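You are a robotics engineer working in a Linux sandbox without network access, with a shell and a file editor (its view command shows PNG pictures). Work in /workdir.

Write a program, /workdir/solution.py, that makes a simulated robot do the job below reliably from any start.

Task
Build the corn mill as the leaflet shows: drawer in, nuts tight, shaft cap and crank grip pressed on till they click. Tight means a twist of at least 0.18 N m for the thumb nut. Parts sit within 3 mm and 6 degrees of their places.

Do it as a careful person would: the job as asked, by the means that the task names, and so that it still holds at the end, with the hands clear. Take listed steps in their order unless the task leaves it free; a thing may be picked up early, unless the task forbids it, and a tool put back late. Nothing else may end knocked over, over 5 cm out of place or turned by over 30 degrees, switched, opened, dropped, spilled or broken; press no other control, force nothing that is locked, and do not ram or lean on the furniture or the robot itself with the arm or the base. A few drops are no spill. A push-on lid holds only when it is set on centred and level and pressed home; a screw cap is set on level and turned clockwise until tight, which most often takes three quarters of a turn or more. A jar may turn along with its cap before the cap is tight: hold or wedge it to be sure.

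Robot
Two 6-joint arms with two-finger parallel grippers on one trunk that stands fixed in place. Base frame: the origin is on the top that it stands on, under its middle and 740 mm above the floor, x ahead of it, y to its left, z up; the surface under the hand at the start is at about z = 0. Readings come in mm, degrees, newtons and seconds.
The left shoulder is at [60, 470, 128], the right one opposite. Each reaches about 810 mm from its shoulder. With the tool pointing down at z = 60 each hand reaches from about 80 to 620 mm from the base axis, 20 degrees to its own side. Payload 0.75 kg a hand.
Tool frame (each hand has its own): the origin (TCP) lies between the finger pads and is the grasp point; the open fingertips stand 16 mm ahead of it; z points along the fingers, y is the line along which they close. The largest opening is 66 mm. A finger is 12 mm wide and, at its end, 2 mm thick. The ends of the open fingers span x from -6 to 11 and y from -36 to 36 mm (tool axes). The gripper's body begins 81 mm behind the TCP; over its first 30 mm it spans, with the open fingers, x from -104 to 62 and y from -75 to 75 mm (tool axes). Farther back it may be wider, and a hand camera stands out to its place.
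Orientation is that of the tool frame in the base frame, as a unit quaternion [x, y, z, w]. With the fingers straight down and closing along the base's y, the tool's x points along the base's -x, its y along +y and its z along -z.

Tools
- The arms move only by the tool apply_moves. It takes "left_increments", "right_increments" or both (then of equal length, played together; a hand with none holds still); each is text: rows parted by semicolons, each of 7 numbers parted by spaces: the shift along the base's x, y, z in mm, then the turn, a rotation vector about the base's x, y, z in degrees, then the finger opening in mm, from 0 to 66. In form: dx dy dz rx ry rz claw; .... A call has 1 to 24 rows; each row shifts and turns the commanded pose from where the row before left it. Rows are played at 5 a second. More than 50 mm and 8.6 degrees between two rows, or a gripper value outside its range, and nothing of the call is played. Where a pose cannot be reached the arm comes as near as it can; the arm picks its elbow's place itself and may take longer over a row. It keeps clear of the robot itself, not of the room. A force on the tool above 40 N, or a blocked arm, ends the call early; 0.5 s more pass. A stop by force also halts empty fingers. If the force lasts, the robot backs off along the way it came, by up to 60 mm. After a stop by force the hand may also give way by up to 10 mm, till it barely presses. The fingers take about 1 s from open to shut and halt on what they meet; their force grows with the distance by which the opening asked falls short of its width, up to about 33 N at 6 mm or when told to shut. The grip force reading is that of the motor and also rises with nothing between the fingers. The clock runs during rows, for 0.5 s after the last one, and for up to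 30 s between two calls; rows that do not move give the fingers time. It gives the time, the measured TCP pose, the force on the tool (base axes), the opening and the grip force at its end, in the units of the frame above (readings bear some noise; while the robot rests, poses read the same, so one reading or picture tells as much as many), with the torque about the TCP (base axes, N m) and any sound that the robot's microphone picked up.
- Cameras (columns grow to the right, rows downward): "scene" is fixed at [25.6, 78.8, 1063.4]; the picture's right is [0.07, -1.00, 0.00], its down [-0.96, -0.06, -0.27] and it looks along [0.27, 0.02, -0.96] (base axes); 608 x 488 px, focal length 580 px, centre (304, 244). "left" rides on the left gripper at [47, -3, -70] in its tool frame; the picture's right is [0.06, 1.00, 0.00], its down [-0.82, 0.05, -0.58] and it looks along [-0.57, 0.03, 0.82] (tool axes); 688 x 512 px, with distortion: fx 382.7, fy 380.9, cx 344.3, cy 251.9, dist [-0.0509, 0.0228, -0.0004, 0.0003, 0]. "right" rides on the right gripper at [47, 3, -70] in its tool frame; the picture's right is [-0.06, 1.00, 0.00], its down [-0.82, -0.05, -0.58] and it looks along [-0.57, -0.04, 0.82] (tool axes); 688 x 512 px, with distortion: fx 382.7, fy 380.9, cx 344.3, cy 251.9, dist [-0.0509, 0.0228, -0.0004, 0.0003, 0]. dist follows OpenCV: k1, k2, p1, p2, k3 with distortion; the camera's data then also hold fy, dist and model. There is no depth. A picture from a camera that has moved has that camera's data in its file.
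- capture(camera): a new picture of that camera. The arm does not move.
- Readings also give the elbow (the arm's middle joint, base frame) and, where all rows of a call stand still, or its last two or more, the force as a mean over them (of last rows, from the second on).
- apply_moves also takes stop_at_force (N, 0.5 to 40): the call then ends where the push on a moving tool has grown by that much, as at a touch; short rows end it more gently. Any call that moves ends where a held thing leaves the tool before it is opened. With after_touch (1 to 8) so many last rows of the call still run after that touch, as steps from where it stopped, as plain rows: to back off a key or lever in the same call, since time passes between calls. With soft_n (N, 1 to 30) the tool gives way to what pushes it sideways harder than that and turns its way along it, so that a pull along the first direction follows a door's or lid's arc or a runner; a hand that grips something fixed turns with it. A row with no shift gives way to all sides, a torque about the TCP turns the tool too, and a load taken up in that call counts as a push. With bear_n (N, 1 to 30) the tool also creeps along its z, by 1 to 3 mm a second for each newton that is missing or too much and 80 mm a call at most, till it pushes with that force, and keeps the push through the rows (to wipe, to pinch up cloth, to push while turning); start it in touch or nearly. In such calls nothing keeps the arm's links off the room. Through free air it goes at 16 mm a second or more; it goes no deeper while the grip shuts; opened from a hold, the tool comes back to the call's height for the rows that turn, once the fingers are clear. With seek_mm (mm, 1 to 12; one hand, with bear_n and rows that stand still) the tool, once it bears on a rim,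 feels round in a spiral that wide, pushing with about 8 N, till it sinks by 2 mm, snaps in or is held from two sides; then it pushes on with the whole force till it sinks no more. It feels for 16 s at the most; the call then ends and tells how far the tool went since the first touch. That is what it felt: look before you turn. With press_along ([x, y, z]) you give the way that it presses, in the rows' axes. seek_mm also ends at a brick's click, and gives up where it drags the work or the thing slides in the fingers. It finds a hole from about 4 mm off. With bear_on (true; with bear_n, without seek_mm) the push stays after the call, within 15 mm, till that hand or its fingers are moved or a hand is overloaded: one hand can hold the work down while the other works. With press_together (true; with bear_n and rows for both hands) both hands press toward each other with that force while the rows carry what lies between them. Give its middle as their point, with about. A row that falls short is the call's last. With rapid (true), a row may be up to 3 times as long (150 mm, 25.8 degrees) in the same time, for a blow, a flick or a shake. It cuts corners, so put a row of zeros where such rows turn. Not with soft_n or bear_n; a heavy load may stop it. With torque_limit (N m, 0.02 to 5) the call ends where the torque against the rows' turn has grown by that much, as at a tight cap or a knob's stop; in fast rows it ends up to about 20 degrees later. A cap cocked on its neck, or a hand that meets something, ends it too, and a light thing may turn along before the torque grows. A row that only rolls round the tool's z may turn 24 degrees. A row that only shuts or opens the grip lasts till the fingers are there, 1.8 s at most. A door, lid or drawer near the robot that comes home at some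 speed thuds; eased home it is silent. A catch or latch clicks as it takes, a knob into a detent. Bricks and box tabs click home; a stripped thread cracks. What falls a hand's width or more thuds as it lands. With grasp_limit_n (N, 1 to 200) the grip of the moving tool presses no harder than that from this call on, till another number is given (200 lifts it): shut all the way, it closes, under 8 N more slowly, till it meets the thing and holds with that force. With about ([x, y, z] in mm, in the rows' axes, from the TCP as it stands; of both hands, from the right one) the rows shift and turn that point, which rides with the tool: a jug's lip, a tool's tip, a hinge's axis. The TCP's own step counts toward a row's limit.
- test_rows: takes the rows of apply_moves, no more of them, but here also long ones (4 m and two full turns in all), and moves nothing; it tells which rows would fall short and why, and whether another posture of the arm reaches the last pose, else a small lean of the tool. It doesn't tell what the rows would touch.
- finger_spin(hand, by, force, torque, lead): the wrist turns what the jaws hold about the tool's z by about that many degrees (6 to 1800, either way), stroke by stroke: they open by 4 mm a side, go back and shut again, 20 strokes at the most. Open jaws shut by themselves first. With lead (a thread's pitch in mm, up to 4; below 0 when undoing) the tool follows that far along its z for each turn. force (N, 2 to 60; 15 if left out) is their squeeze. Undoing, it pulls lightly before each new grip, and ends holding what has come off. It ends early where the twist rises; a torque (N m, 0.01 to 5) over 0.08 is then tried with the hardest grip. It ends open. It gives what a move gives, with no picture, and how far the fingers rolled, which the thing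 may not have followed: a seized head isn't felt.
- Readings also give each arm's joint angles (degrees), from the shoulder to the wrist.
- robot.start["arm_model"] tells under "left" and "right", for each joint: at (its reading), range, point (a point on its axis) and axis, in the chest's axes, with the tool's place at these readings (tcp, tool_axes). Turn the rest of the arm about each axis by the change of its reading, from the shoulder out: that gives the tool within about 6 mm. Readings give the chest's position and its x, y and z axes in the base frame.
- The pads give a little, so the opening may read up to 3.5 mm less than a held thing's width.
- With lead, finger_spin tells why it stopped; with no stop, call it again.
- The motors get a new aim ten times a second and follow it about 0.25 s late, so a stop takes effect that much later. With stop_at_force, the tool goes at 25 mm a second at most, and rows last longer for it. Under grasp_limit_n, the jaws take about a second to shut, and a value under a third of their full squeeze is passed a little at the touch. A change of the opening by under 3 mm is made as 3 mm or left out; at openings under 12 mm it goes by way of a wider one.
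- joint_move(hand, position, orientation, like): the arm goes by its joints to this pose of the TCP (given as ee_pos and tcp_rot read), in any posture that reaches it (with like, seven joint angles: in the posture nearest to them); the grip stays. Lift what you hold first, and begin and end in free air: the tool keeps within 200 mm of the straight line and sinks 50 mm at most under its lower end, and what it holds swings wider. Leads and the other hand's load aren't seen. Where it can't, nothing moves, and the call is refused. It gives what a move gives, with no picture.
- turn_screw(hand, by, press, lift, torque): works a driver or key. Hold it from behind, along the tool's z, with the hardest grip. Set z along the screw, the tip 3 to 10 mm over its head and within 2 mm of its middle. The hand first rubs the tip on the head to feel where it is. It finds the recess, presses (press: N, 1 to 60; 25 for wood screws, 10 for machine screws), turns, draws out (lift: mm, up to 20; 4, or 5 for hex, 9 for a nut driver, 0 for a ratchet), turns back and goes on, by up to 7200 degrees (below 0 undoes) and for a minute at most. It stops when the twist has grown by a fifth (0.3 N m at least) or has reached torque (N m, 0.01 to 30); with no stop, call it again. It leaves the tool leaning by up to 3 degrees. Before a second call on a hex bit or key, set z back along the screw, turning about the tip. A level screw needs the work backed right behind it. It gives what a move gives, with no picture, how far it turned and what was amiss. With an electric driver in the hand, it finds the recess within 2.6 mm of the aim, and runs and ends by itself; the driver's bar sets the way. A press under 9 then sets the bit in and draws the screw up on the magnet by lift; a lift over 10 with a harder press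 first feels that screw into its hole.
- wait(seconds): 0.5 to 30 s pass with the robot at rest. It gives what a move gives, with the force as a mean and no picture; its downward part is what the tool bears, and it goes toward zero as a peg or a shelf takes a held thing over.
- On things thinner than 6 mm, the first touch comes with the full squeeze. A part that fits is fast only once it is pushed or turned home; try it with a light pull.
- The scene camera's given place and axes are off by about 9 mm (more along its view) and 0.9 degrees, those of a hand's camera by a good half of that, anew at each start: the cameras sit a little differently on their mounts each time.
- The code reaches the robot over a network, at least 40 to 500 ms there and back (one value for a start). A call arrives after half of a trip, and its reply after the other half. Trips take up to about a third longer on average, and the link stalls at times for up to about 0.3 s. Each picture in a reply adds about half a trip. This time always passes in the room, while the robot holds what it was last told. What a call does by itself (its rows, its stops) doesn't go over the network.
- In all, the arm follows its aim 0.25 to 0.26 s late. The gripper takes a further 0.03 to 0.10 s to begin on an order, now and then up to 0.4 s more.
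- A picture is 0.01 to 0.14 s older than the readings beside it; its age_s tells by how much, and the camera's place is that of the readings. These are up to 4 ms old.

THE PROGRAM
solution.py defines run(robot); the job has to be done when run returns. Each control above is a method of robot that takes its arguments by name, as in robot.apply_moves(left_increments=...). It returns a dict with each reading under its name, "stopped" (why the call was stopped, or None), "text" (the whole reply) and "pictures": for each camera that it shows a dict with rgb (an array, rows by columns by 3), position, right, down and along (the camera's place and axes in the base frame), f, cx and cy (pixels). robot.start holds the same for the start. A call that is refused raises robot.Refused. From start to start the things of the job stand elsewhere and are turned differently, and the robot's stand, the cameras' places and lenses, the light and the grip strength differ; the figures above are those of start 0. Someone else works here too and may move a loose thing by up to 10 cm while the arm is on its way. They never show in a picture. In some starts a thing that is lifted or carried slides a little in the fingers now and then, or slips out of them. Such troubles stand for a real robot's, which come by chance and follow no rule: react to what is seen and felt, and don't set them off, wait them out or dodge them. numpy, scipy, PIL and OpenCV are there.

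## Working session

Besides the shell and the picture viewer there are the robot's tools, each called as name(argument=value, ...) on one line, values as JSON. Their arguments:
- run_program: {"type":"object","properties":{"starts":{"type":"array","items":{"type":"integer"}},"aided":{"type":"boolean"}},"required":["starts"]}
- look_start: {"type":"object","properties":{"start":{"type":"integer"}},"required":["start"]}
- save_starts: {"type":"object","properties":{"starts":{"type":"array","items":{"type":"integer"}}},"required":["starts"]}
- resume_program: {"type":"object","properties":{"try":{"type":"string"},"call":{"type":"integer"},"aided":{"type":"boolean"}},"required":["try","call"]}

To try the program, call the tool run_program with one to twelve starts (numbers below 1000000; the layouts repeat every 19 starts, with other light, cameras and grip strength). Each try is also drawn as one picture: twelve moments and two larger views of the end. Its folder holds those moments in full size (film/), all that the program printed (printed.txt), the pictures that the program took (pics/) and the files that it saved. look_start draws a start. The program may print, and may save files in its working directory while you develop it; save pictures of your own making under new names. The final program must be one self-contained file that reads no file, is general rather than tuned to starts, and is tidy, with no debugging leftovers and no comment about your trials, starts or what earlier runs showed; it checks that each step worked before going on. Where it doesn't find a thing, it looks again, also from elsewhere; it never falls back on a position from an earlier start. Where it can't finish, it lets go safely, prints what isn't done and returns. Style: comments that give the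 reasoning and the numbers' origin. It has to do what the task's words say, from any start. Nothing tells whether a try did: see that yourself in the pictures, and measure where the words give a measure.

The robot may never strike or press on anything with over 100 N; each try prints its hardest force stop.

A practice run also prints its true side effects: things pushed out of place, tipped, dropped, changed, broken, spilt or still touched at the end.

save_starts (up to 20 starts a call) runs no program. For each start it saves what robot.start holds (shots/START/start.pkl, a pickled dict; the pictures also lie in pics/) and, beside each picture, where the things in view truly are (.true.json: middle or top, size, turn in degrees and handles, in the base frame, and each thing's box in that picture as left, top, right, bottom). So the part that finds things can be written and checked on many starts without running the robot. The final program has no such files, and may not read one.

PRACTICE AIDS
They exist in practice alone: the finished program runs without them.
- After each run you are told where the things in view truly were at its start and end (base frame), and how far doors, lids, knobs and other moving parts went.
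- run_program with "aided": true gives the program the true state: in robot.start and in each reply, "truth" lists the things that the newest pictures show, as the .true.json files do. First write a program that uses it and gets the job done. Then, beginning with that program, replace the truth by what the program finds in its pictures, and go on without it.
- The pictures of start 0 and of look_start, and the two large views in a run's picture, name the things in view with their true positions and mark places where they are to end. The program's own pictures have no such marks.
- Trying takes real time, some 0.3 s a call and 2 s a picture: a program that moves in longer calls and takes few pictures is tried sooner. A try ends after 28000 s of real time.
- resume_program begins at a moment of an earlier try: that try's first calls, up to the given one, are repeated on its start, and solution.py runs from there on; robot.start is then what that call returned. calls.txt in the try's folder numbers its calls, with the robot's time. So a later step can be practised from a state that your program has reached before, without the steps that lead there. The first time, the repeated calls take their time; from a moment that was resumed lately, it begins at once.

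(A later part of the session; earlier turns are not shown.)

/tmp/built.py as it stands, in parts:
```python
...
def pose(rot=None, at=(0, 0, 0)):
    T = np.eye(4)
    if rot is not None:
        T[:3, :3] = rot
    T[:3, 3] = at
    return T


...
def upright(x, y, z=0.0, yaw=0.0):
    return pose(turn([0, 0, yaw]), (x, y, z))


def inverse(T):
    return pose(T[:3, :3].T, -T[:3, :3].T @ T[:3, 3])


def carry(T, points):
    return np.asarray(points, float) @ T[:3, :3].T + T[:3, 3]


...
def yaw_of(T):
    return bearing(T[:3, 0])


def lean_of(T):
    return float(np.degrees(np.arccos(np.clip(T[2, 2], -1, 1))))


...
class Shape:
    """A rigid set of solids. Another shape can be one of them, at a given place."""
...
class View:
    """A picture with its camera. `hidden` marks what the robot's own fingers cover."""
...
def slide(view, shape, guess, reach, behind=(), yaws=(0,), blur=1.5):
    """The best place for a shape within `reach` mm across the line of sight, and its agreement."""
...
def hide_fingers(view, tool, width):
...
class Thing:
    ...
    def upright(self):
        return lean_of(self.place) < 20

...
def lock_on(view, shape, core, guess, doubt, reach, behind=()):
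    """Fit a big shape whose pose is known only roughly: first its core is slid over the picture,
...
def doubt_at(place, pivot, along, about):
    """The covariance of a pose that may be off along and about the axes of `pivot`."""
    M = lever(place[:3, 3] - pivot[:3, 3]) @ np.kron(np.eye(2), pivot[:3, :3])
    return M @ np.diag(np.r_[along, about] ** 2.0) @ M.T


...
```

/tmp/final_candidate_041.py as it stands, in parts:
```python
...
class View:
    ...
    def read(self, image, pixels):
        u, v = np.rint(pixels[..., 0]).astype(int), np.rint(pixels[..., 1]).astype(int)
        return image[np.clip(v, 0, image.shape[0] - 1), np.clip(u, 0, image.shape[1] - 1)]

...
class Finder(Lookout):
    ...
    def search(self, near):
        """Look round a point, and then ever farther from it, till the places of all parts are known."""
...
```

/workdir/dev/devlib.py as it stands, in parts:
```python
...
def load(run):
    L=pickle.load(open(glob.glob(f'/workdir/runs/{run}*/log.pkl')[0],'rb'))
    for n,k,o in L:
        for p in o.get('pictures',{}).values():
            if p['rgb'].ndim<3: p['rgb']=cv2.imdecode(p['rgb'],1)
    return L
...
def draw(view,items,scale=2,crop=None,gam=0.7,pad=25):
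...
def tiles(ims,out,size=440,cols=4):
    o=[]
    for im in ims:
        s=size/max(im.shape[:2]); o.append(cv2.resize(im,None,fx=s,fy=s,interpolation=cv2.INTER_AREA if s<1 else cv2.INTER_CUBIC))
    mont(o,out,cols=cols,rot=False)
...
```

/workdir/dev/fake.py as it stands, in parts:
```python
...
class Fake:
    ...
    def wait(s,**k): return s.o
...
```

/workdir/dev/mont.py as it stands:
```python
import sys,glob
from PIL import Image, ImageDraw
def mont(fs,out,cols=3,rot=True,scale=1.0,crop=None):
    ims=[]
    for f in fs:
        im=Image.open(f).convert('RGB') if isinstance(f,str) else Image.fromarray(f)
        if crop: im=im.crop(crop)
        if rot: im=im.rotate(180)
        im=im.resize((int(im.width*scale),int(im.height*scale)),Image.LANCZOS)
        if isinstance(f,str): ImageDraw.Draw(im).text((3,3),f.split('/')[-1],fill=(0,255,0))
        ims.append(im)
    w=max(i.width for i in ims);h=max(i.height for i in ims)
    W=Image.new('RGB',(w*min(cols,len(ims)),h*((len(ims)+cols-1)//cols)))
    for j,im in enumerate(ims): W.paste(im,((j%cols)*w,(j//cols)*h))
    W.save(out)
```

```bash
cd /workdir && cat > solution.py <<'E'
def run(robot):
    print(robot.start["text"][:1500])
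    print(robot.start.get("heard"), robot.start.get("stopped"))
    r = robot.wait(seconds=1.0)
    print(r["text"][:1200])
    r = robot.capture(camera="left")
    print([(t.get("name"), t.get("middle")) for t in r.get("truth", [])])
    r = robot.capture(camera="scene")
    print(r.get("truth"))
E
sed -n 1,200p src/80_job.py | grep -n "note(" ; grep -n "note(" src/80_job.py | tail -20
```

```text
76:            note("feed", stage, gap(inverse(self.mill.place) @ arm.tool @ arm.hold, inverse(self.mill.place) @ inside(*stage)), arm.force)
97:            note("swing", np.array(lags))
118:        note("drawer gap", offs[k], score, knob, view=view, items=[(DRAWER.shape, places[k], self.screens(view, drawer))])
132:            note("push", arm.force)
171:            note("over", gap(arm.tool, shifted(goal, (above + 3) * UP)))
173:            note("gate", gate, probe[:2], left, arm.force)
76:            note("feed", stage, gap(inverse(self.mill.place) @ arm.tool @ arm.hold, inverse(self.mill.place) @ inside(*stage)), arm.force)
97:            note("swing", np.array(lags))
118:        note("drawer gap", offs[k], score, knob, view=view, items=[(DRAWER.shape, places[k], self.screens(view, drawer))])
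132:            note("push", arm.force)
171:            note("over", gap(arm.tool, shifted(goal, (above + 3) * UP)))
173:            note("gate", gate, probe[:2], left, arm.force)
208:            note("seat", left, probe[:2], arm.force)
264:            note("aim", gap(arm.tool, over(bearing(-arm.tool[:3, 0]))), self.mill.at[:2], yaw_of(self.mill.place))
282:            note("tight", np.array(twists) * 100, arm.width)
295:            note("stroke", arm.q[5], bool(stopped), arm.width)
329:            note("hex", yaw, height(), arm.force)
335:        note("crank seat", left)
357:            note("crank", found.share, found.count, yaw_of(seen), carry(seen, (THROW, 0, 24)), view=view, items=[(CRANK.shape, found.place, behind)])
371:                note("press", depth, gap(arm.tool, goal)[:3], arm.force, arm.snaps)
465:                note("TROUBLE", trouble)
```

resume_program(try="041_start101", call=1297, aided=true)

```text
start 101: the program ran to its end; ended at 1792 s after 3 calls; force stops 1, the hardest at 40 N; side effects: mill crank is still touched; mill grip is still touched; picture: runs/042_start101/film.png
truly, at the start (base frame, mm): mill body middle [317.0, 130.0, 92.0], turned -77.0 degrees; meal drawer middle [379.0, 430.0, 29.0], turned -90.0 degrees; burr spring middle [210.0, -130.0, 11.0], turned -90.0 degrees; burr shaft middle [420.0, -130.0, 67.0], turned -90.0 degrees; ring burr middle [420.0, -192.0, 24.0], turned -90.0 degrees; hopper middle [235.0, 435.0, 36.0], turned -90.0 degrees; brass pillar middle [295.0, -65.0, 43.0], turned -90.0 degrees; brass pillar middle [355.0, -65.0, 43.0], turned -90.0 degrees; mill bridge middle [370.0, 320.0, 10.0], turned -90.0 degrees; shaft collar middle [420.0, -65.0, 15.0], turned -90.0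 degrees; crank middle [313.0, -196.0, 16.0], turned -90.0 degrees; thumb nut middle [275.0, -130.0, 12.0], turned -90.0 degrees; thumb nut middle [340.0, -130.0, 12.0], turned -90.0 degrees; crank grip middle [220.0, -65.0, 23.0], turned -90.0 degrees; shaft cap middle [225.0, 330.0, 13.0], turned -90.0 degrees; mill burr tray middle [320.0, -130.0, 10.0], turned -90.0 degrees
truly, at the end (base frame, mm): mill body middle [270.0, 158.0, 92.0], turned -92.0 degrees; meal drawer middle [249.0, 157.0, 38.0], turned -92.0 degrees; burr shaft middle [267.0, 156.0, 153.0], turned -41.0 degrees; hopper middle [267.0, 156.0, 118.0], turned 71.0 degrees; brass pillar middle [268.0, 216.0, 115.0], turned -70.0 degrees; brass pillar middle [265.0, 99.0, 115.0], turned 111.0 degrees; mill bridge middle [267.0, 157.0, 160.0], turned 178.0 degrees; shaft collar middle [267.0, 156.0, 177.0], turned -47.0 degrees; crank middle [242.0, 127.0, 197.0], turned -41.0 degrees; thumb nut middle [268.0, 216.0, 174.0], turned -54.0 degrees; thumb nut middle [265.0, 100.0, 174.0], turned 55.0 degrees; crank grip middle [226.0, 86.0, 208.0], turned 26.0 degrees; shaft cap middle [266.0, 154.0, 214.0], turned -130.0 degrees; dishcloth middle [272.0, -471.0, 18.0], its own corners [[263.0, -383.0, 3.0], [205.0, -506.0, 1.0], [315.0, -566.0, 1.0], [358.0, -357.0, 1.0]], 29% lying open; mill burr tray middle [320.0, -130.0, 10.0], turned -90.0 degrees; mill drawer tray middle [320.0, 390.0, 6.0], turned -90.0 degrees
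one), ('thumb nut', None), ('thumb nut', None), ('crank grip', None), ('shaft cap', None), ('dishcloth', None)]
[{'name': 'mill body', 'centre': [270.0, 158.0, 92.0], 'size': [156.0, 140.0, 184.0], 'yaw': -92.0, 'tilt': 0, 'foot_top_z': [0.0, 184.0]}, {'name': 'meal drawer', 'centre': [249.0, 157.0, 38.0], 'size': [102.0, 141.0, 49.0], 'yaw': -92.0, 'tilt': 0, 'foot_top_z': [13.0, 62.0]}, {'name': 'burr shaft', 'centre': [267.0, 156.0, 153.0], 'size': [31.0, 31.0, 126.0], 'yaw': -41.0, 'tilt': 2, 'foot_top_z': [90.0, 217.0]}, {'name': 'ring burr', 'centre': [267.0, 157.0, 96.0], 'size': [48.0, 48.0, 40.0], 'yaw': -17.0, 'tilt': 0, 'foot_top_z': [76.0, 116.0]}, {'name': 'hopper', 'centre': [267.0, 156.0, 118.0], 'size': [87.0, 85.0, 64.0], 'yaw': 71.0, 'tilt': 0, 'foot_top_z': [86.0, 150.0]}, {'name': 'brass pillar', 'centre': [268.0, 216.0, 115.0], 'size': [16.0, 16.0, 78.0], 'yaw': -70.0, 'tilt': 0, 'foot_top_z': [76.0, 154.0]}, {'name': 'brass pillar', 'centre': [265.0, 99.0, 115.0], 'size': [16.0, 16.0, 78.0], 'yaw': 111.0, 'tilt': 0, 'foot_top_z': [76.0, 154.0]}, {'name': 'mill bridge', 'centre': [267.0, 157.0, 160.0], 'size': [24.0, 144.0, 12.0], 'yaw': 178.0, 'tilt': 0, 'foot_top_z': [154.0, 166.0]}, {'name': 'shaft collar', 'centre': [267.0, 156.0, 177.0], 'size': [34.0, 34.0, 22.0], 'yaw': -47.0, 'tilt': 2, 'foot_top_z': [166.0, 189.0]}, {'name': 'crank', 'centre': [242.0, 127.0, 197.0], 'size': [21.0, 99.0, 24.0], 'yaw': -41.0, 'tilt': 6, 'foot_top_z': [180.0, 215.0]}, {'name': 'thumb nut', 'centre': [268.0, 216.0, 174.0], 'size': [26.0, 25.0, 16.0], 'yaw': -54.0, 'tilt': 0, 'foot_top_z': [166.0, 182.0]}, {'name': 'thumb nut', 'centre': [265.0, 100.0, 174.0], 'size': [26.0, 25.0, 16.0], 'yaw': 55.0, 'tilt': 0, 'foot_top_z': [166.0, 182.0]}, {'name': 'crank grip',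 'centre': [226.0, 86.0, 208.0], 'size': [30.0, 30.0, 37.0], 'yaw': 26.0, 'tilt': 8, 'foot_top_z': [187.0, 229.0]}, {'name': 'shaft cap', 'centre': [266.0, 154.0, 214.0], 'size': [18.0, 18.0, 17.0], 'yaw': -130.0, 'tilt': 5, 'foot_top_z': [205.0, 223.0]}, {'name': 'dishcloth', 'centre': [272.0, -471.0, 18.0], 'corners': [[202.0, -378.0, 9.0], [242.0, -559.0, 11.0], [322.0, -582.0, 24.0], [360.0, -355.0, 14.0]], 'top_z': 55.0, 'own_corners': [[263.0, -383.0, 3.0], [205.0, -506.0, 1.0], [315.0, -566.0, 1.0], [358.0, -357.0, 1.0]], 'lies_open': 0.29}, {'name': 'mill burr tray', 'centre': [320.0, -130.0, 10.0], 'size': [220.0, 300.0, 20.0], 'yaw': -90.0, 'tilt': 0, 'foot_top_z': [0.0, 20.0]}]
```

```bash
cd /workdir && head -c 3200 runs/042_start101/printed.txt; echo; ls runs/042_start101/pics; cat solution.py | head -3; cat dev/devlib.py; cat dev/sounds.py
```

```text
time_s: 1790.3
left_ee_pos: [222.9, 90.5, 220.7]
left_tcp_rot: [-0.49, 0.87, 0.02, 0.056]
left_force: [0.1, 1.8, 5.9]
left_wrist_torque: [0.15, 0.07, 0.02]
left_grip_width: 28.2
left_gripper_force: 32.9
left_joint angles: [69.7, 12.6, 0.0, 75.2, -6.0, 95.3, 128.0]
left_elbow: [103.0, 354.0, 408.2]
right_ee_pos: [237.0, -355.6, 278.8]
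right_tcp_rot: [-0.223, 0.974, 0.023, -0.023]
right_force: [0.1, 0.1, 0.0]
right_wrist_torque: [-0.01, -0.01, -0.06]
right_grip_width: 32.2
right_gripper_force: 0.1
right_joint angles: [29.8, -26.0, 0.0, 105.6, 3.4, 102.2, 4.5]
right_elbow: [-8.1, -509.0, 424.0]
left joints allow a turn about the tool's z of: [300.0, -40.0]
chest position: [-0.0, -0.1, 127.8]
chest axes: [[1.0, 0.0, 0.0001], [0.0, 1.0, 0.0], [-0.0001, 0.0, 1.0]]
stops so far: 1, the hardest at 40 N
stopped in row 2 (left hand): the force on the tool passed its limit at 40 N (the readings are from after the stop); the commanded pose is now the measured one
None stopped in row 2 (left hand): the force on the tool passed its limit at 40 N (the readings are from after the stop); the commanded pose is now the measured one
time_s: 1791.8
left_ee_pos: [223.0, 90.5, 221.7]
left_tcp_rot: [-0.489, 0.87, 0.017, 0.056]
left_force: [-1.3, 4.5, 3.5]
left_mean force: [-1.42, 4.02, 4.38]
left_wrist_torque: [-0.01, 0.08, -0.01]
left_grip_width: 28.2
left_gripper_force: 33.4
left_joint angles: [69.6, 12.5, 0.0, 75.2, -6.0, 95.3, 128.0]
left_elbow: [103.0, 354.0, 408.2]
right_ee_pos: [237.0, -355.6, 278.8]
right_tcp_rot: [-0.223, 0.974, 0.023, -0.023]
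right_force: [0.2, -0.1, -0.1]
right_mean force: [0.1, 0.01, 0.01]
right_wrist_torque: [0.03, 0.0, 0.0]
right_grip_width: 32.2
right_gripper_force: 0.1
right_joint angles: [29.8, -26.0, 0.0, 105.6, 3.4, 102.2, 4.5]
right_elbow: [-8.1, -509.0, 424.0]
chest position: [-0.0, -0.1, 127.8]
chest axes: [[1.0, 0.0, 0.0001], [0.0, 1.0, 0.0], [-0.0001, 0.0, 1.0]]
heard: snap
stops so far: 1, the hardest at 40 N
[('mill body', None), ('meal drawer', None), ('burr spring', None), ('burr shaft', None), ('ring burr', None), ('hopper', None), ('brass pillar', None), ('brass pillar', None), ('mill bridge', None), ('shaft collar', None), ('crank', None), ('thumb nut', None), ('thumb nut', None), ('crank grip', None), ('shaft cap', None), ('dishcloth', None)]
[{'name': 'mill body', 'centre': [270.0, 158.0, 92.0], 'size': [156.0, 140.0, 184.0], 'yaw': -92.0, 'tilt': 0, 'foot_top_z': [0.0, 184.0]}, {'name': 'meal drawer', 'centre': [249.0, 157.0, 38.0], 'size': [102.0, 141.0, 49.0], 'yaw': -92.0, 'tilt': 0, 'foot_top_z': [13.0, 62.0]}, {'name': 'burr shaft', 'centre': [267.0, 156.0, 153.0], 'size': [31.0, 31.0, 126.0], 'yaw': -41.0, 'tilt': 2, 'foot_top_z': [90.0, 217.0]}, {'name': 'ring burr', 'centre': [267.0, 157.0, 96.0], 'size': [48.0, 48.0, 40.0], 'yaw': -17.0, 'tilt': 0, 'foot_top_z': [76.0, 116.0]}, {'name': 'hopper', 'centre': [267.0, 156.0, 118.0], 'size': [87.0, 85.0, 64.0], 'yaw': 71.0, 'tilt': 0, 'foot_top_z': [86.0, 150.0]}, {'name': 'brass pillar', 'centre': [268.0, 216.0, 115.0], 'size': [16.0, 16.0, 78.0], 'yaw': -70.0, 'tilt': 0, 'foot_top_z': [76.0, 154.0]}, {'name': 'brass pillar', 'centre': [265.0, 99.0, 115.0], 'si
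1361_left.json
1361_left.png
1362_scene.json
1362_scene.png
def run(robot):
    print(robot.start["text"][:1500])
    print(robot.start.get("heard"), robot.start.get("stopped"))
import sys,glob,pickle,json,time,os,io,traceback
sys.path.insert(0,'/workdir/dev')
NOTES=[]; CTX={}
def fmt(x):
    if isinstance(x,np.ndarray): return '['+' '.join(f'{v:.1f}' for v in x.ravel())+']'
    if isinstance(x,(float,np.floating)): return f'{x:.2f}'
    return str(x)[:110]
def note(*a,view=None,items=None):
    rb=CTX.get('robot'); n=(len(rb.L)-1+rb.base) if rb else 0
    line=f'{n} '+' '.join(fmt(x) for x in a)
    if view is not None and rb:
        os.makedirs('dbg',exist_ok=True); k=len(NOTES); NOTES.append(1)
        with open('fits.pkl','ab') as f: pickle.dump(dict(name=a[0],n=n,i=len(rb.L)-1,place=view.place,tool=getattr(view,'tool',None),hand=view.arm.hand if hasattr(view,'arm') else None,width=view.arm.width if hasattr(view,'arm') else None,found=[i[1] for i in items],args=a[1:]),f)
        cv2.imwrite(f'dbg/{n:04d}_{k:03d}_{str(a[0]).replace(" ","_")}.jpg',draw(view,[(i[0],i[1],(0,255,0),i[2]) for i in items],2,gam=.75)[:,:,::-1],[1,88])
    if rb:
        with open('notes.txt','a') as f: f.write(line+'\n')
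    else: print(line)
for f in sorted(glob.glob(os.environ.get('SRC','/workdir/src')+'/[1-8]*.py')):
    exec(compile(open(f).read(),f,'exec'))
from mont import mont
np.set_printoptions(precision=2,suppress=True,linewidth=200)
class Log:
    def __init__(s,robot,base=0):
        s.r=robot; s.L=[('start',{},robot.start)]; s.start=robot.start; s.Refused=robot.Refused; s.base=base; CTX['robot']=s
    def __getattr__(s,n):
        def f(**k):
            o=getattr(s.r,n)(**k); s.L.append((n,k,o)); return o
        return f
    def save(s):
        for n,k,o in s.L:
            for p in o.get('pictures',{}).values(): p['rgb']=cv2.imencode('.png',np.asarray(p['rgb']))[1]
        pickle.dump(s.L,open('log.pkl','wb'))
def load(run):
    L=pickle.load(open(glob.glob(f'/workdir/runs/{run}*/log.pkl')[0],'rb'))
    for n,k,o in L:
        for p in o.get('pictures',{}).values():
            if p['rgb'].ndim<3: p['rgb']=cv2.imdecode(p['rgb'],1)
    return L
KINDS={k.name:k for k in list(globals().values()) if isinstance(k,Kind)}
class P(pickle.Pickler):
    def persistent_id(s,o): return o.name if isinstance(o,Kind) else 'robot' if isinstance(o,Log) else None
def keep(job,name):
    rb=CTX['robot']; n=len(rb.L)-1+rb.base
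    with open(f'state_{n}.pkl','wb') as f: P(f).dump(job)
    note('== STATE',name,n,'t',job.robot.L[-1][2].get('time_s') if hasattr(job.robot,'L') else 0)
def restore(path,robot):
    class U(pickle.Unpickler):
        def persistent_load(s,i): return robot if i=='robot' else KINDS[i]
    return U(open(path,'rb')).load()
NAMES={'mill body':'mill body','drawer':'meal drawer','spring':'burr spring','pillar':'brass pillar','bridge':'mill bridge','collar':'shaft collar','burr tray':'mill burr tray','drawer tray':'mill drawer tray'}
FIX={'mill body':pose(at=(0,-3,0)),'crank':upright(0,39,0,-90),'bridge':upright(0,0,0,90),'burr tray':upright(0,0,0,90),'drawer tray':upright(0,0,0,90)}
def truth_of(things,name):
    return [upright(t['centre'][0],t['centre'][1],t['foot_top_z'][0],t['yaw'])@FIX.get(name,np.eye(4)) for t in things if t['name']==NAMES.get(name,name)]
def layout_truth(start):
    B=truth_of(start['truth'],'mill body')[0]
    for s in range(19):
        T=max((json.load(open(f))['things'] for f in glob.glob(f'/workdir/shots/{s}/pics/*.true.json')),key=len)
        if np.abs(gap(truth_of(T,'mill body')[0],B)).max()<3: return T
def fill_from_truth(job,start):
    T=layout_truth(start); used={}
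    job.trays[0].place=truth_of(T,'burr tray')[0]
    for t in [job.mill]+job.parts:
        k=used[t.kind.name]=used.get(t.kind.name,-1)+1; t.place=truth_of(T,t.kind.name)[k]
    job.trays[1].place=levelled(job.parts[7].place@pose(at=(-50,70,0)),0)
def tell(job,robot,names=None):
    o=robot.capture(camera='scene'); T=o.get('truth',[]); B=truth_of(T,'mill body')
    for t in T:
        if B and t['name']!='mill body' and np.hypot(*(np.array(t['centre'])-B[0][:3,3])[:2])<110 and (not names or NAMES.get(names,names)==t['name']):
            note('TRUE',t['name'],carry(inverse(B[0]),t['centre']),t['foot_top_z'],'yaw',wrap(t['yaw']-yaw_of(B[0])),'tilt',t['tilt'])
def draw(view,items,scale=2,crop=None,gam=0.7,pad=25):
    im=(255*(view.rgb/255)**gam).astype('uint8')
    im=cv2.resize(im,None,fx=scale,fy=scale,interpolation=cv2.INTER_CUBIC); allp=[]
    for it in items:
        sh,pl=it[:2]; col=it[2] if len(it)>2 else (0,255,0)
        p,r,w=view.outline(sh,pl,it[3] if len(it)>3 else (),4.0)
        px=view.project(carry(pl,p)); allp.append(px)
        for q in (px+.5)*scale-.5: cv2.circle(im,tuple(np.rint(q*16).astype(int)),12,col,-1,cv2.LINE_AA,4)
    if crop=='auto':
        a=np.vstack(allp)
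        if len(a)==0: return im
        lo=np.maximum(a.min(0)-pad,0).astype(int); hi=(a.max(0)+pad).astype(int); crop=(lo[0],lo[1],hi[0],hi[1])
    if crop: im=im[int(crop[1]*scale):int(crop[3]*scale),int(crop[0]*scale):int(crop[2]*scale)]
    return np.ascontiguousarray(im)
def tiles(ims,out,size=440,cols=4):
    o=[]
    for im in ims:
        s=size/max(im.shape[:2]); o.append(cv2.resize(im,None,fx=s,fy=s,interpolation=cv2.INTER_AREA if s<1 else cv2.INTER_CUBIC))
    mont(o,out,cols=cols,rot=False)
_snap=snap
def snap(arm):
    v=_snap(arm); rb=CTX.get('robot')
    if rb:
        with open('fits.pkl','ab') as f: pickle.dump(dict(name='snap',n=len(rb.L)-1+rb.base,i=len(rb.L)-1,place=v.place,tool=v.tool,hand=arm.hand,width=arm.width,found=[],args=()),f)
    return v
import sys,pickle,glob
for r in sys.argv[1:]:
  for f in sorted(glob.glob(f'/workdir/runs/{r}*/log.pkl')):
    L=pickle.load(open(f,'rb')); print(f)
    for i,(n,k,o) in enumerate(L[1:],1):
        t=[l for l in o.get('text','').splitlines() if not l.startswith(('left_','right_','chest','time_s','left joints','right joints')) and n!='capture']
        if t: print('  ',i,n,o['time_s'],' | '.join(t)[:200],[x for x in o if not x.startswith(('left','right','chest','time','text','pictures','stopped','truth'))])
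```

```bash
cd /workdir && cp /tmp/final_candidate_041.py solution.py && python3 - <<'E'
import glob,re
for f in sorted(glob.glob('runs/0[2-4]*/notes.txt')):
    t=open(f).read()
    m=re.search(r'## STEP 15(.*?)(## STEP 16|\Z)',t,re.S)
    if not m: continue
    s=m.group(1)
    g=re.findall(r'gate [\d.]+ \[.*?\] (-?[\d.]+)',s); p=re.findall(r'press (\d+) \[(.*?)\] \[(.*?)\] (\d)',s)
    c=re.findall(r'\d+ crank ([\d.]+) (\d+) (-?[\d.]+) \[(.*?)\]',s)
    c2=re.findall(r'\d+ crank ([\d.]+) (\d+) (-?[\d.]+) \[(.*?)\]',t[m.end(1):])
    print(f[5:-10], g, 'n',len(p), p[-1][1:3] if p else '', [x[2:] for x in c], [x[2] for x in c2], 'TROUBLE' if 'TROUBLE' in s else '')
E
```

```text
025_start38 ['3.84', '3.74', '3.49'] n 0  [] [] TROUBLE
025_start40 ['0.40'] n 0  [] [] 
025_start42 ['-0.95'] n 0  [] [] 
025_start43 ['4.89', '0.71'] n 0  [] [] 
026_start56 ['-1.79'] n 0  [('-30.51', '68.7 -40.8 211.9')] ['-30.38'] 
026_start58 ['-0.87'] n 0  [('-28.68', '70.8 -38.9 208.5')] ['-30.18'] 
026_start60 ['0.42'] n 0  [('-30.08', '69.7 -40.6 208.7')] ['-29.41'] 
028_start49 [] n 0  [('-31.48', '68.4 -42.4 210.1')] [] TROUBLE
028_start53 ['-1.49'] n 0  [('-32.34', '68.2 -43.3 208.7')] ['-34.10', '-30.62'] TROUBLE
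030_start63 ['-0.77'] n 0  [('-31.44', '68.4 -41.7 210.6')] ['-32.23', '-29.62'] 
030_start64 ['0.25'] n 0  [('-32.77', '67.2 -43.3 210.8')] ['-33.69', '-28.61'] 
030_start65 ['0.17'] n 0  [('-32.28', '67.6 -42.7 211.8')] ['-32.64', '-29.01'] 
030_start66 ['0.62'] n 0  [('-32.37', '67.3 -42.8 211.7')] ['-31.22'] 
030_start67 ['-2.64'] n 0  [('-30.53', '69.4 -41.1 210.1')] ['-29.39'] 
030_start68 ['-1.05'] n 0  [('-30.56', '68.8 -40.6 211.5')] ['-28.54'] 
030_start70 ['-2.17'] n 0  [('-30.12', '70.0 -40.3 209.1')] ['-30.82'] 
030_start71 ['-0.77'] n 0  [('-29.82', '70.5 -40.2 208.1')] ['-30.47'] 
030_start72 ['-1.34'] n 0  [('-31.73', '68.3 -42.6 209.6')] ['-32.92', '-30.57'] 
031_start65 ['-0.06'] n 0  [('-31.53', '68.1 -41.7 211.7')] ['-32.56', '-30.30'] 
031_start67 ['-0.69'] n 0  [('-34.11', '66.1 -44.8 212.5')] ['-34.46', '-30.10'] 
031_start69 ['-0.14'] n 0  [('-32.48', '67.8 -42.7 211.7')] ['-30.61'] 
031_start72 ['0.59'] n 0  [('-29.79', '70.2 -40.2 208.1')] ['-31.15'] 
032_start73 ['-0.37'] n 0  [('-31.57', '67.6 -41.8 213.1')] ['-30.49'] 
032_start74 ['-1.34'] n 0  [('-28.67', '70.7 -38.5 209.1')] ['-29.84'] 
032_start75 ['0.55'] n 0  [('-31.48', '68.2 -41.9 211.5')] ['-29.83'] 
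032_start76 ['-1.61'] n 0  [('-33.88', '66.0 -44.5 212.5')] ['-34.25', '-31.02'] 
032_start77 ['-0.40'] n 0  [('-29.71', '69.4 -40.0 209.6')] ['-29.13'] 
032_start78 ['0.07'] n 0  [('-30.57', '69.2 -40.7 210.6')] ['-29.74'] 
035_start76 ['-0.11'] n 0  [('-34.61', '65.6 -45.5 211.4')] ['-35.28', '-30.26'] 
037_start80 ['-1.67'] n 6 ('-3.3 -1.7 -8.1', '-2.9 -0.9 25.0') [('-32.30', '67.3 -42.5 213.3')] ['-30.54'] 
039_start81 ['0.93'] n 4 ('-2.5 -2.5 -7.7', '0.1 -5.8 16.8') [('-31.27', '68.2 -41.5 211.8')] ['-31.44', '-29.48'] 
039_start82 ['-0.18'] n 3 ('-0.2 -1.2 -2.8', '5.3 -10.0 18.2') [('-30.04', '70.2 -40.0 208.9')] ['-30.17'] 
039_start83 ['-1.16'] n 3 ('-0.4 -2.2 -4.4', '-0.4 -3.1 10.7') [('-31.08', '68.5 -41.2 212.0')] ['-29.79'] 
039_start84 ['-1.32'] n 3 ('-1.1 -0.9 -6.6', '0.2 -4.4 11.8') [('-34.18', '66.0 -44.9 211.7')] ['-35.03', '-30.78'] 
039_start85 ['0.50'] n 2 ('-1.6 -2.0 -4.5', '-0.9 -6.2 12.2') [('-31.39', '67.9 -41.6 212.3')] ['-31.74', '-31.12'] 
039_start86 ['-2.62'] n 5 ('0.2 1.5 -8.5', '-0.5 2.3 22.1') [('-25.68', '71.6 -34.6 213.5')] ['-24.97', '-30.82'] 
039_start87 ['-3.07'] n 6 ('-0.9 -2.9 -6.8', '1.3 -7.6 25.3') [('-31.37', '68.6 -41.8 210.4')] ['-30.58'] 
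040_start88 ['0.81'] n 4 ('-2.5 -1.1 -6.0', '-2.3 -0.2 16.3') [('-33.56', '66.6 -44.1 212.8')] ['-32.42', '-29.91'] 
040_start89 ['-3.93'] n 7 ('1.7 -0.3 -6.2', '3.6 -5.3 21.7') [('-31.23', '68.8 -41.7 209.9')] ['-30.16'] 
040_start90 ['-1.60'] n 2 ('0.5 -0.4 -4.1', '5.4 -6.5 13.8') [('-28.31', '71.2 -38.2 209.1')] ['-26.27', '-31.09'] 
040_start91 ['-1.39'] n 4 ('2.3 -0.5 -4.2', '4.5 -6.2 18.4') [('-29.47', '69.3 -39.7 210.0')] ['-28.17', '-29.90'] 
040_start92 ['-2.85'] n 3 ('-3.9 0.6 -4.4', '-3.7 0.4 17.9') [('-30.41', '69.2 -40.6 211.4')] ['-30.90'] 
040_start93 ['-1.61'] n 5 ('-0.6 -2.1 -7.2', '-0.1 -6.6 14.2') [('-34.49', '65.6 -44.9 213.9')] ['-33.79', '-30.99'] 
040_start99 ['-1.77'] n 4 ('-3.4 -0.7 -7.2', '-1.1 -2.4 17.2') [('-31.22', '68.2 -41.6 212.0')] ['-30.48'] 
```

View /workdir/runs/042_start101/pics/1361_left.png

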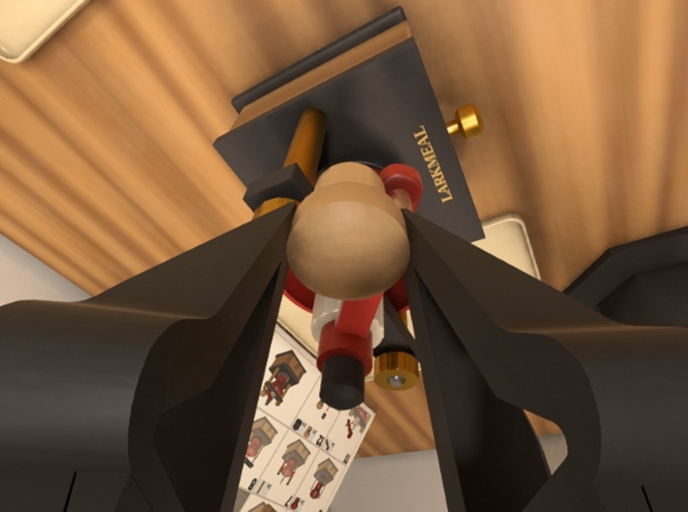

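```bash
cd /workdir && cat > /tmp/m1.py <<'E'
import sys; sys.path.insert(0,'/workdir/dev')
from devlib import *
def pic(run,n):
    d=json.load(open(f'/workdir/runs/{run}/pics/{n}_left.json')); d['rgb']=cv2.imread(f'/workdir/runs/{run}/pics/{n}_left.png')[:,:,::-1]; return View(d)
M=upright(270,158,0,-92)@pose(at=(0,-3,0))
fitted=[(HOPPER,at(0,86)),(PILLAR,at(ROD,76)),(PILLAR,at(-ROD,76)),(BRIDGE,at(0,154)),(NUT,at(ROD,166)),(NUT,at(-ROD,166)),(COLLAR,at(0,166)),(CAP,at(0,206)),(DRAWER,DRAWER_SEAT)]
body=Shape([BODY]+[k.shape.at(s,0.0) for k,s in fitted]); deck=Shape([DECK_SHAPE]+[k.shape.at(s,0.0) for k,s in fitted])
ims=[]
for n in (1208,1222,1237,1250,1263):
    v=pic('041_start101',n)
    # rough finger mask
    given=pose(np.array([[0.06,1,0],[-0.82,0.05,-0.58],[-0.57,0.03,0.82]]).T,(47,-3,-70))
    tool=v.place@inverse(given); hide_fingers(v,tool,66 if n==1208 else 28.2)
    f=lock_on(v,body,deck,M,(15,15,15,4,4,6),30)
    m=f.place
    behind=[k.shape.at(m@s) for k,s in fitted]
    items=[(body,m)]
    if n>1208:
        g0=tool@inverse(GRIP.holds[0]); g0=slide(v,GRIP.shape,g0,12)[0]
        g=fit([v],GRIP.shape,g0,(5,5,5,3,3,3),(),(8,5,3,2,2),size_doubt=0.01)
        behind.append(GRIP.shape.at(g.place)); items.append((GRIP.shape,g.place,(255,255,0)))
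        gm=inverse(m)@g.place
    best=None
    for yaw in range(-44,-22,2):
        guess=m@at(0,188,yaw)
        c=fit([v],CRANK.shape,guess,doubt_at(guess,guess,(0.5,0.5,1.0),(1.0,2.5,3.0)),behind,(5,3,2))
        if best is None or c.share>best.share: best=c
    s=inverse(m)@best.place
    print(n,'mill',round(f.share,2),f.count,'crank',round(best.share,2),best.count,round(yaw_of(s),2),carry(s,(THROW,0,24)), *( ('grip',round(g.share,2),gm[:3,3],round(lean_of(gm),1)) if n>1208 else ()))
    items.append((CRANK.shape,best.place,(0,255,255),behind))
    ims.append(draw(v,items,3,(170,0,520,340)))
tiles(ims,'/tmp/a.png',700,3)
E
python3 /tmp/m1.py
```

```text
1208 mill 0.92 115 crank 0.44 41 -29.27 [ 70.11 -38.95 211.72]
1222 mill 0.72 121 crank 0.28 13 -41.99 [ 59.54 -53.57 211.7 ] grip 0.69 [ 44.65 -29.4  226.9 ] 0.0
1237 mill 0.89 157 crank 0.55 18 -29.54 [ 69.58 -39.61 211.75] grip 0.73 [ 73.79 -38.85 219.02] 10.7
1250 mill 0.89 156 crank 0.62 22 -30.11 [ 69.13 -40.4  211.87] grip 0.73 [ 73.   -37.97 218.44] 10.6
1263 mill 0.75 130 crank 0.31 14 -23.84 [ 72.96 -32.52 212.27] grip 0.72 [ 68.33 -38.34 212.48] 11.0
```

View /tmp/a.png

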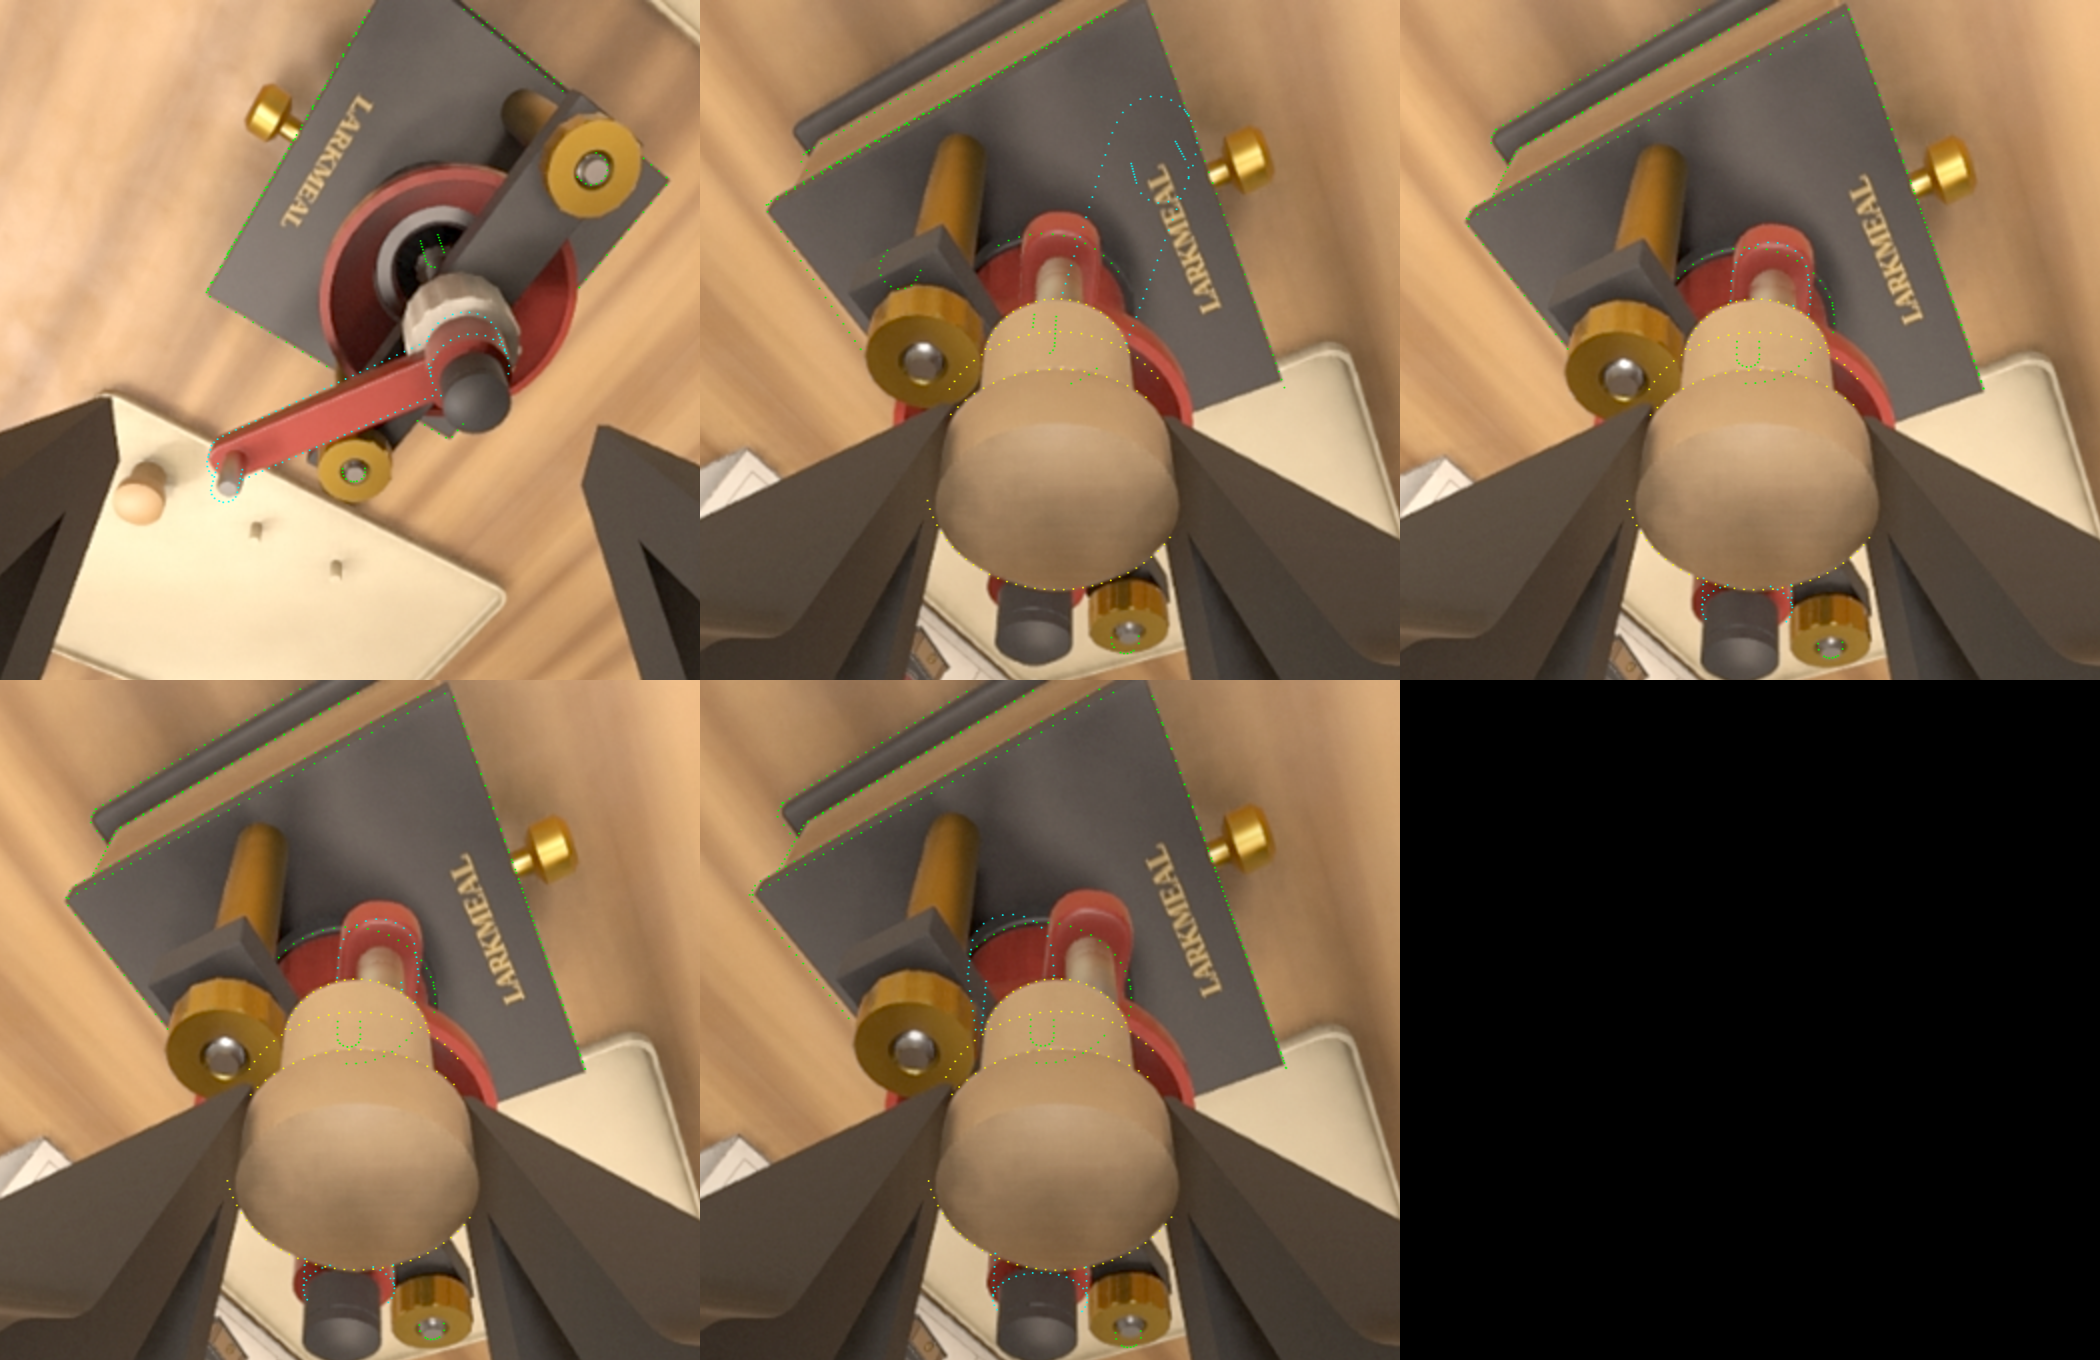

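```bash
cd /workdir && python3 - <<'E'
import glob,pickle,re
for f in sorted(glob.glob('runs/0[34][0-9]*/log.pkl')):
    t=open(f.replace('log.pkl','notes.txt')).read() if glob.glob(f.replace('log.pkl','notes.txt')) else ''
    m=re.search(r'(\d+) ## STEP 14',t); m0=re.match(r'(\d+)',t)
    if not m or int(m0.group(1))!=0: continue
    L=pickle.load(open(f,'rb')); a=int(m.group(1))
    s15=re.search(r'(\d+) ## STEP 15',t)
    print(f[5:-8],a,s15 and s15.group(1),[(i,o['heard']) for i,(n,k,o) in enumerate(L) if o.get('heard')])
E
sed -n 160,215p src/80_job.py; sed -n 340,420p src/80_job.py
```

```text
030_start63 887 916 [(913, 'snap'), (943, 'snap')]
030_start64 1041 1141 [(1138, 'snap'), (1195, 'snap')]
030_start65 1013 1187 [(1184, 'snap'), (1240, 'snap')]
030_start66 978 1009 [(1006, 'snap'), (1069, 'snap')]
030_start67 1234 1265 [(1262, 'snap'), (1321, 'snap')]
030_start68 1001 1046 [(1043, 'snap'), (1104, 'snap')]
030_start70 979 1012 [(1009, 'snap'), (1063, 'snap')]
030_start71 1050 1082 [(1079, 'snap'), (1143, 'snap')]
030_start72 1008 1033 [(1030, 'snap'), (1089, 'snap')]
031_start65 965 1025 [(1024, 'snap'), (1085, 'snap')]
031_start67 1128 1171 [(1168, 'snap'), (1226, 'snap')]
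031_start69 1040 1073 [(1070, 'snap'), (1131, 'snap')]
031_start72 1091 1122 [(1119, 'snap'), (1177, 'snap')]
032_start73 1049 1095 [(1092, 'snap'), (1147, 'snap')]
032_start74 1107 1133 [(1130, 'snap'), (1193, 'snap')]
032_start75 1112 1146 [(1143, 'snap'), (1207, 'snap')]
032_start76 972 1006 [(1003, 'snap'), (1060, 'snap')]
032_start77 1205 1242 [(1239, 'snap'), (1299, 'snap')]
032_start78 979 1007 [(1004, 'snap'), (1068, 'snap')]
037_start80 1108 1139 [(1136, 'snap'), (1189, 'snap')]
039_start81 1029 1056 [(1053, 'snap'), (1109, 'snap')]
039_start82 1053 1087 [(1084, 'snap'), (1115, 'snap')]
039_start83 1007 1038 [(1035, 'snap'), (1091, 'snap')]
039_start84 1015 1045 [(1042, 'snap'), (1100, 'snap')]
039_start85 1022 1051 [(1048, 'snap'), (1105, 'snap')]
039_start86 1029 1058 [(1055, 'snap'), (1107, 'snap')]
039_start87 1044 1078 [(1075, 'snap'), (1128, 'snap')]
040_start88 1004 1033 [(1030, 'snap'), (1090, 'snap')]
040_start89 1022 1058 [(1055, 'snap'), (1120, 'snap')]
040_start90 1134 1167 [(1164, 'snap'), (1191, 'snap')]
040_start91 983 1011 [(1008, 'snap'), (1061, 'snap')]
040_start92 1123 1184 [(1181, 'snap'), (1239, 'snap')]
040_start93 1172 1206 [(1203, 'snap'), (1270, 'snap')]
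040_start99 1114 1146 [(1143, 'snap'), (1204, 'snap')]
                self.check_drawer(drawer)

    # Parts that go on from above

    def thread(self, seat, gate):
        """Bring the held part's hole over the tip of a pin, at the height `gate`, and down past it."""
        arm, above = self.left, gate - seat[2, 3]
        for probe in PROBES:
            self.check_held(self.mill_picture(arm))
            goal = shifted(self.mill.place @ seat, probe) @ inverse(arm.hold)
            arm.settle(shifted(goal, (above + 3) * UP), arm.hold[:3, 3], 0.6, 7)
            note("over", gap(arm.tool, shifted(goal, (above + 3) * UP)))
            left = arm.advance(shifted(goal, (above - 8) * UP), -UP, 2.5, 7.0, learn=False)
            note("gate", gate, probe[:2], left, arm.force)
            if left < 2:
                return
            arm.go(shifted(goal, (above + 8) * UP), 10, learn=False)
        self.mark = None
        raise Trouble(f"the {arm.held.kind.name} does not go over its pin")

    def bring(self, thing, seat, gates, cost=lambda tool: 0.0):
        """Fetch a part and lower it over the pins' tips, at the heights `gates`, onto a seat in the
        mill. Tell that seat, turned as the part has been set on."""
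        arm = self.left
        self.ready(thing)
        places = [self.mill.place @ seat @ upright(0, 0, 0, yaw) for yaw in np.arange(0, 360, thing.kind.period)]
        inward, rise = self.mill.at - places[0][:3, 3], gates[0] - seat[2, 3] + 10

        def costs(tool):
            # Off the middle, the camera should look toward the mill so as to see enough of it.
            away = abs(wrap(bearing(-tool[:3, 0]) - bearing(inward))) if np.hypot(*inward[:2]) > 20 else 0.0
            return cost(tool) + away / 8

        hold, place = self.choose(arm, thing, places, rise, costs)
        seat = inverse(self.mill.place) @ place
        self.pick(arm, thing, hold)
        self.travel(arm, shifted(self.mill.place @ seat, rise * UP) @ inverse(arm.hold))
        for gate in gates:
            goal = shifted(self.mill.place @ seat, (gate - seat[2, 3] + 10) * UP) @ inverse(arm.hold)
            if arm.tool[2, 3] > goal[2, 3] + 8:
                arm.go(goal, 12, learn=False)
            self.thread(seat, gate)
        goal = self.mill.place @ seat @ inverse(arm.hold)
        if arm.tool[2, 3] > goal[2, 3] + 14:
            arm.go(shifted(goal, 8 * UP), 10, learn=False)
        # A hole that bears against one side of its pin may catch on a step of it.
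        for probe in PROBES[1:7]:
            left = arm.advance(shifted(goal, probe), -UP, 3.0, 8.0, learn=False)
            note("seat", left, probe[:2], arm.force)
            if left < 5:
                break
            arm.go(shifted(goal, (left + 4) * UP), 10, learn=False)
        return seat

    def height_on_pin(self, thing, seat, share=0.33):
        """How far a part is seen above a seat; None if it is not on that pin. One picture that shows
        arm.go(aim(0, 1), 10, learn=False)
        self.let_go(arm, 30)
        self.check_seat(crank, seat)

    def measure_crank(self, crank):
        """The crank turns freely with the shaft and sags on it, so it is measured whenever that
        counts. Tell where the tip of its pin is in the mill."""
        for side in (0, 45, -45):
            view = self.look_at(self.left, carry(crank.place, (THROW / 2, 0, 8)), side, 125)
            if view is None:
                continue
            self.checked(view)
            places = [crank.place @ upright(0, 0, 0, yaw) for yaw in range(-180, 180, 2)]
            guess, behind = places[self.best_of(view, crank, places)[0]], self.screens(view, crank)
            found = fit([view], CRANK.shape, guess, doubt_at(guess, guess, (0.5, 0.5, 1.0), (1.0, 2.5, 3.0)),
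                        behind, (5, 3, 2))
            seen = inverse(self.mill.place) @ found.place
            note("crank", found.share, found.count, yaw_of(seen), carry(seen, (THROW, 0, 24)), view=view, items=[(CRANK.shape, found.place, behind)])
            if found.share > 0.4 and found.count > 25:
                self.seat(crank, at(0, crank.seat[2, 3], yaw_of(seen)))
                return carry(seen, (THROW, 0, 24))
        raise Trouble("the crank is not seen on the shaft")

    def press_on(self, thing, seat, gate, sag):
        """Set a push fit on its pin, which gives way by up to `sag` mm, and press it till it snaps."""
        arm = self.left

        def press(goal):
            snaps = arm.snaps
            for depth in range(3, 37, 3):    # about 3 N harder each time; push fits take up to 25 N
                stopped = arm.move(shifted(goal, -depth * UP), 10, learn=False)
                note("press", depth, gap(arm.tool, goal)[:3], arm.force, arm.snaps)
                thing.snapped = arm.snaps > snaps
                if thing.snapped or stopped or arm.tool[2, 3] < goal[2, 3] - sag:
                    break

        if not thing.snapped:
            seat = shifted(self.bring(thing, shifted(seat, 2 * UP), [gate]), -2 * UP)
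            press(self.mill.place @ seat @ inverse(arm.hold))
            self.let_go(arm, 30)
            self.seat(thing, seat)
        if not thing.snapped:
            # It slides between the pads before it snaps, so the shut fingertips press on its top.
            self.mill_picture(arm)
            tool = pinch(thing.at + thing.kind.height * UP, bearing(-arm.tool[:3, 0]))
            self.travel(arm, shifted(tool, 12 * UP), 0)
            arm.settle(shifted(tool, 6 * UP), (3.5, 0, 16), 0.8)
            press(tool)
            arm.go(shifted(tool, 15 * UP), 15, learn=False)
        if not thing.snapped:
            raise Trouble(f"the {thing.kind.name} does not snap on")

    def press_grip_on(self, grip, crank):
        if not grip.snapped:
            self.ready(grip)
            x, y, tip = self.measure_crank(crank)
            self.press_on(grip, upright(x, y, tip - 16), tip, 13)

    def turn_crank(self, grip, crank):
        """Should the pressing have turned the crank, lead it back by its grip."""
        arm = self.left
        for _ in range(4):
            x, y, tip = self.measure_crank(crank)
            self.seat(grip, upright(x, y, tip - 16))
            off = wrap(CRANK_YAW - yaw_of(crank.seat))
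            if abs(off) < 1.3:    # 1.8 mm at the grip
                return
            hold, _ = self.choose(arm, grip, [grip.place], 20, lambda tool: 99 * (180 - lean_of(tool)))
            tool = grip.place @ hold
            self.travel(arm, drawn_back(tool, hover(grip, tool)), opening(GRIP))
            arm.settle(tool, within=0.9, tries=4)
            arm.grip(0)
            for angle in np.linspace(0, off, 2 + int(abs(off) / 6))[1:]:
                goal = nudged(tool, np.r_[np.zeros(5), angle], self.mill.at)
                arm.go(pose(tool[:3, :3], goal[:3, 3]), 6, learn=False)
            arm.settle(pose(tool[:3, :3], goal[:3, 3]), within=0.7, tries=4)
            arm.relax()
            arm.grip(opening(GRIP))
            arm.go(shifted(arm.tool, 35 * UP), 20)
        raise Trouble("the crank does not stay at its angle")
```

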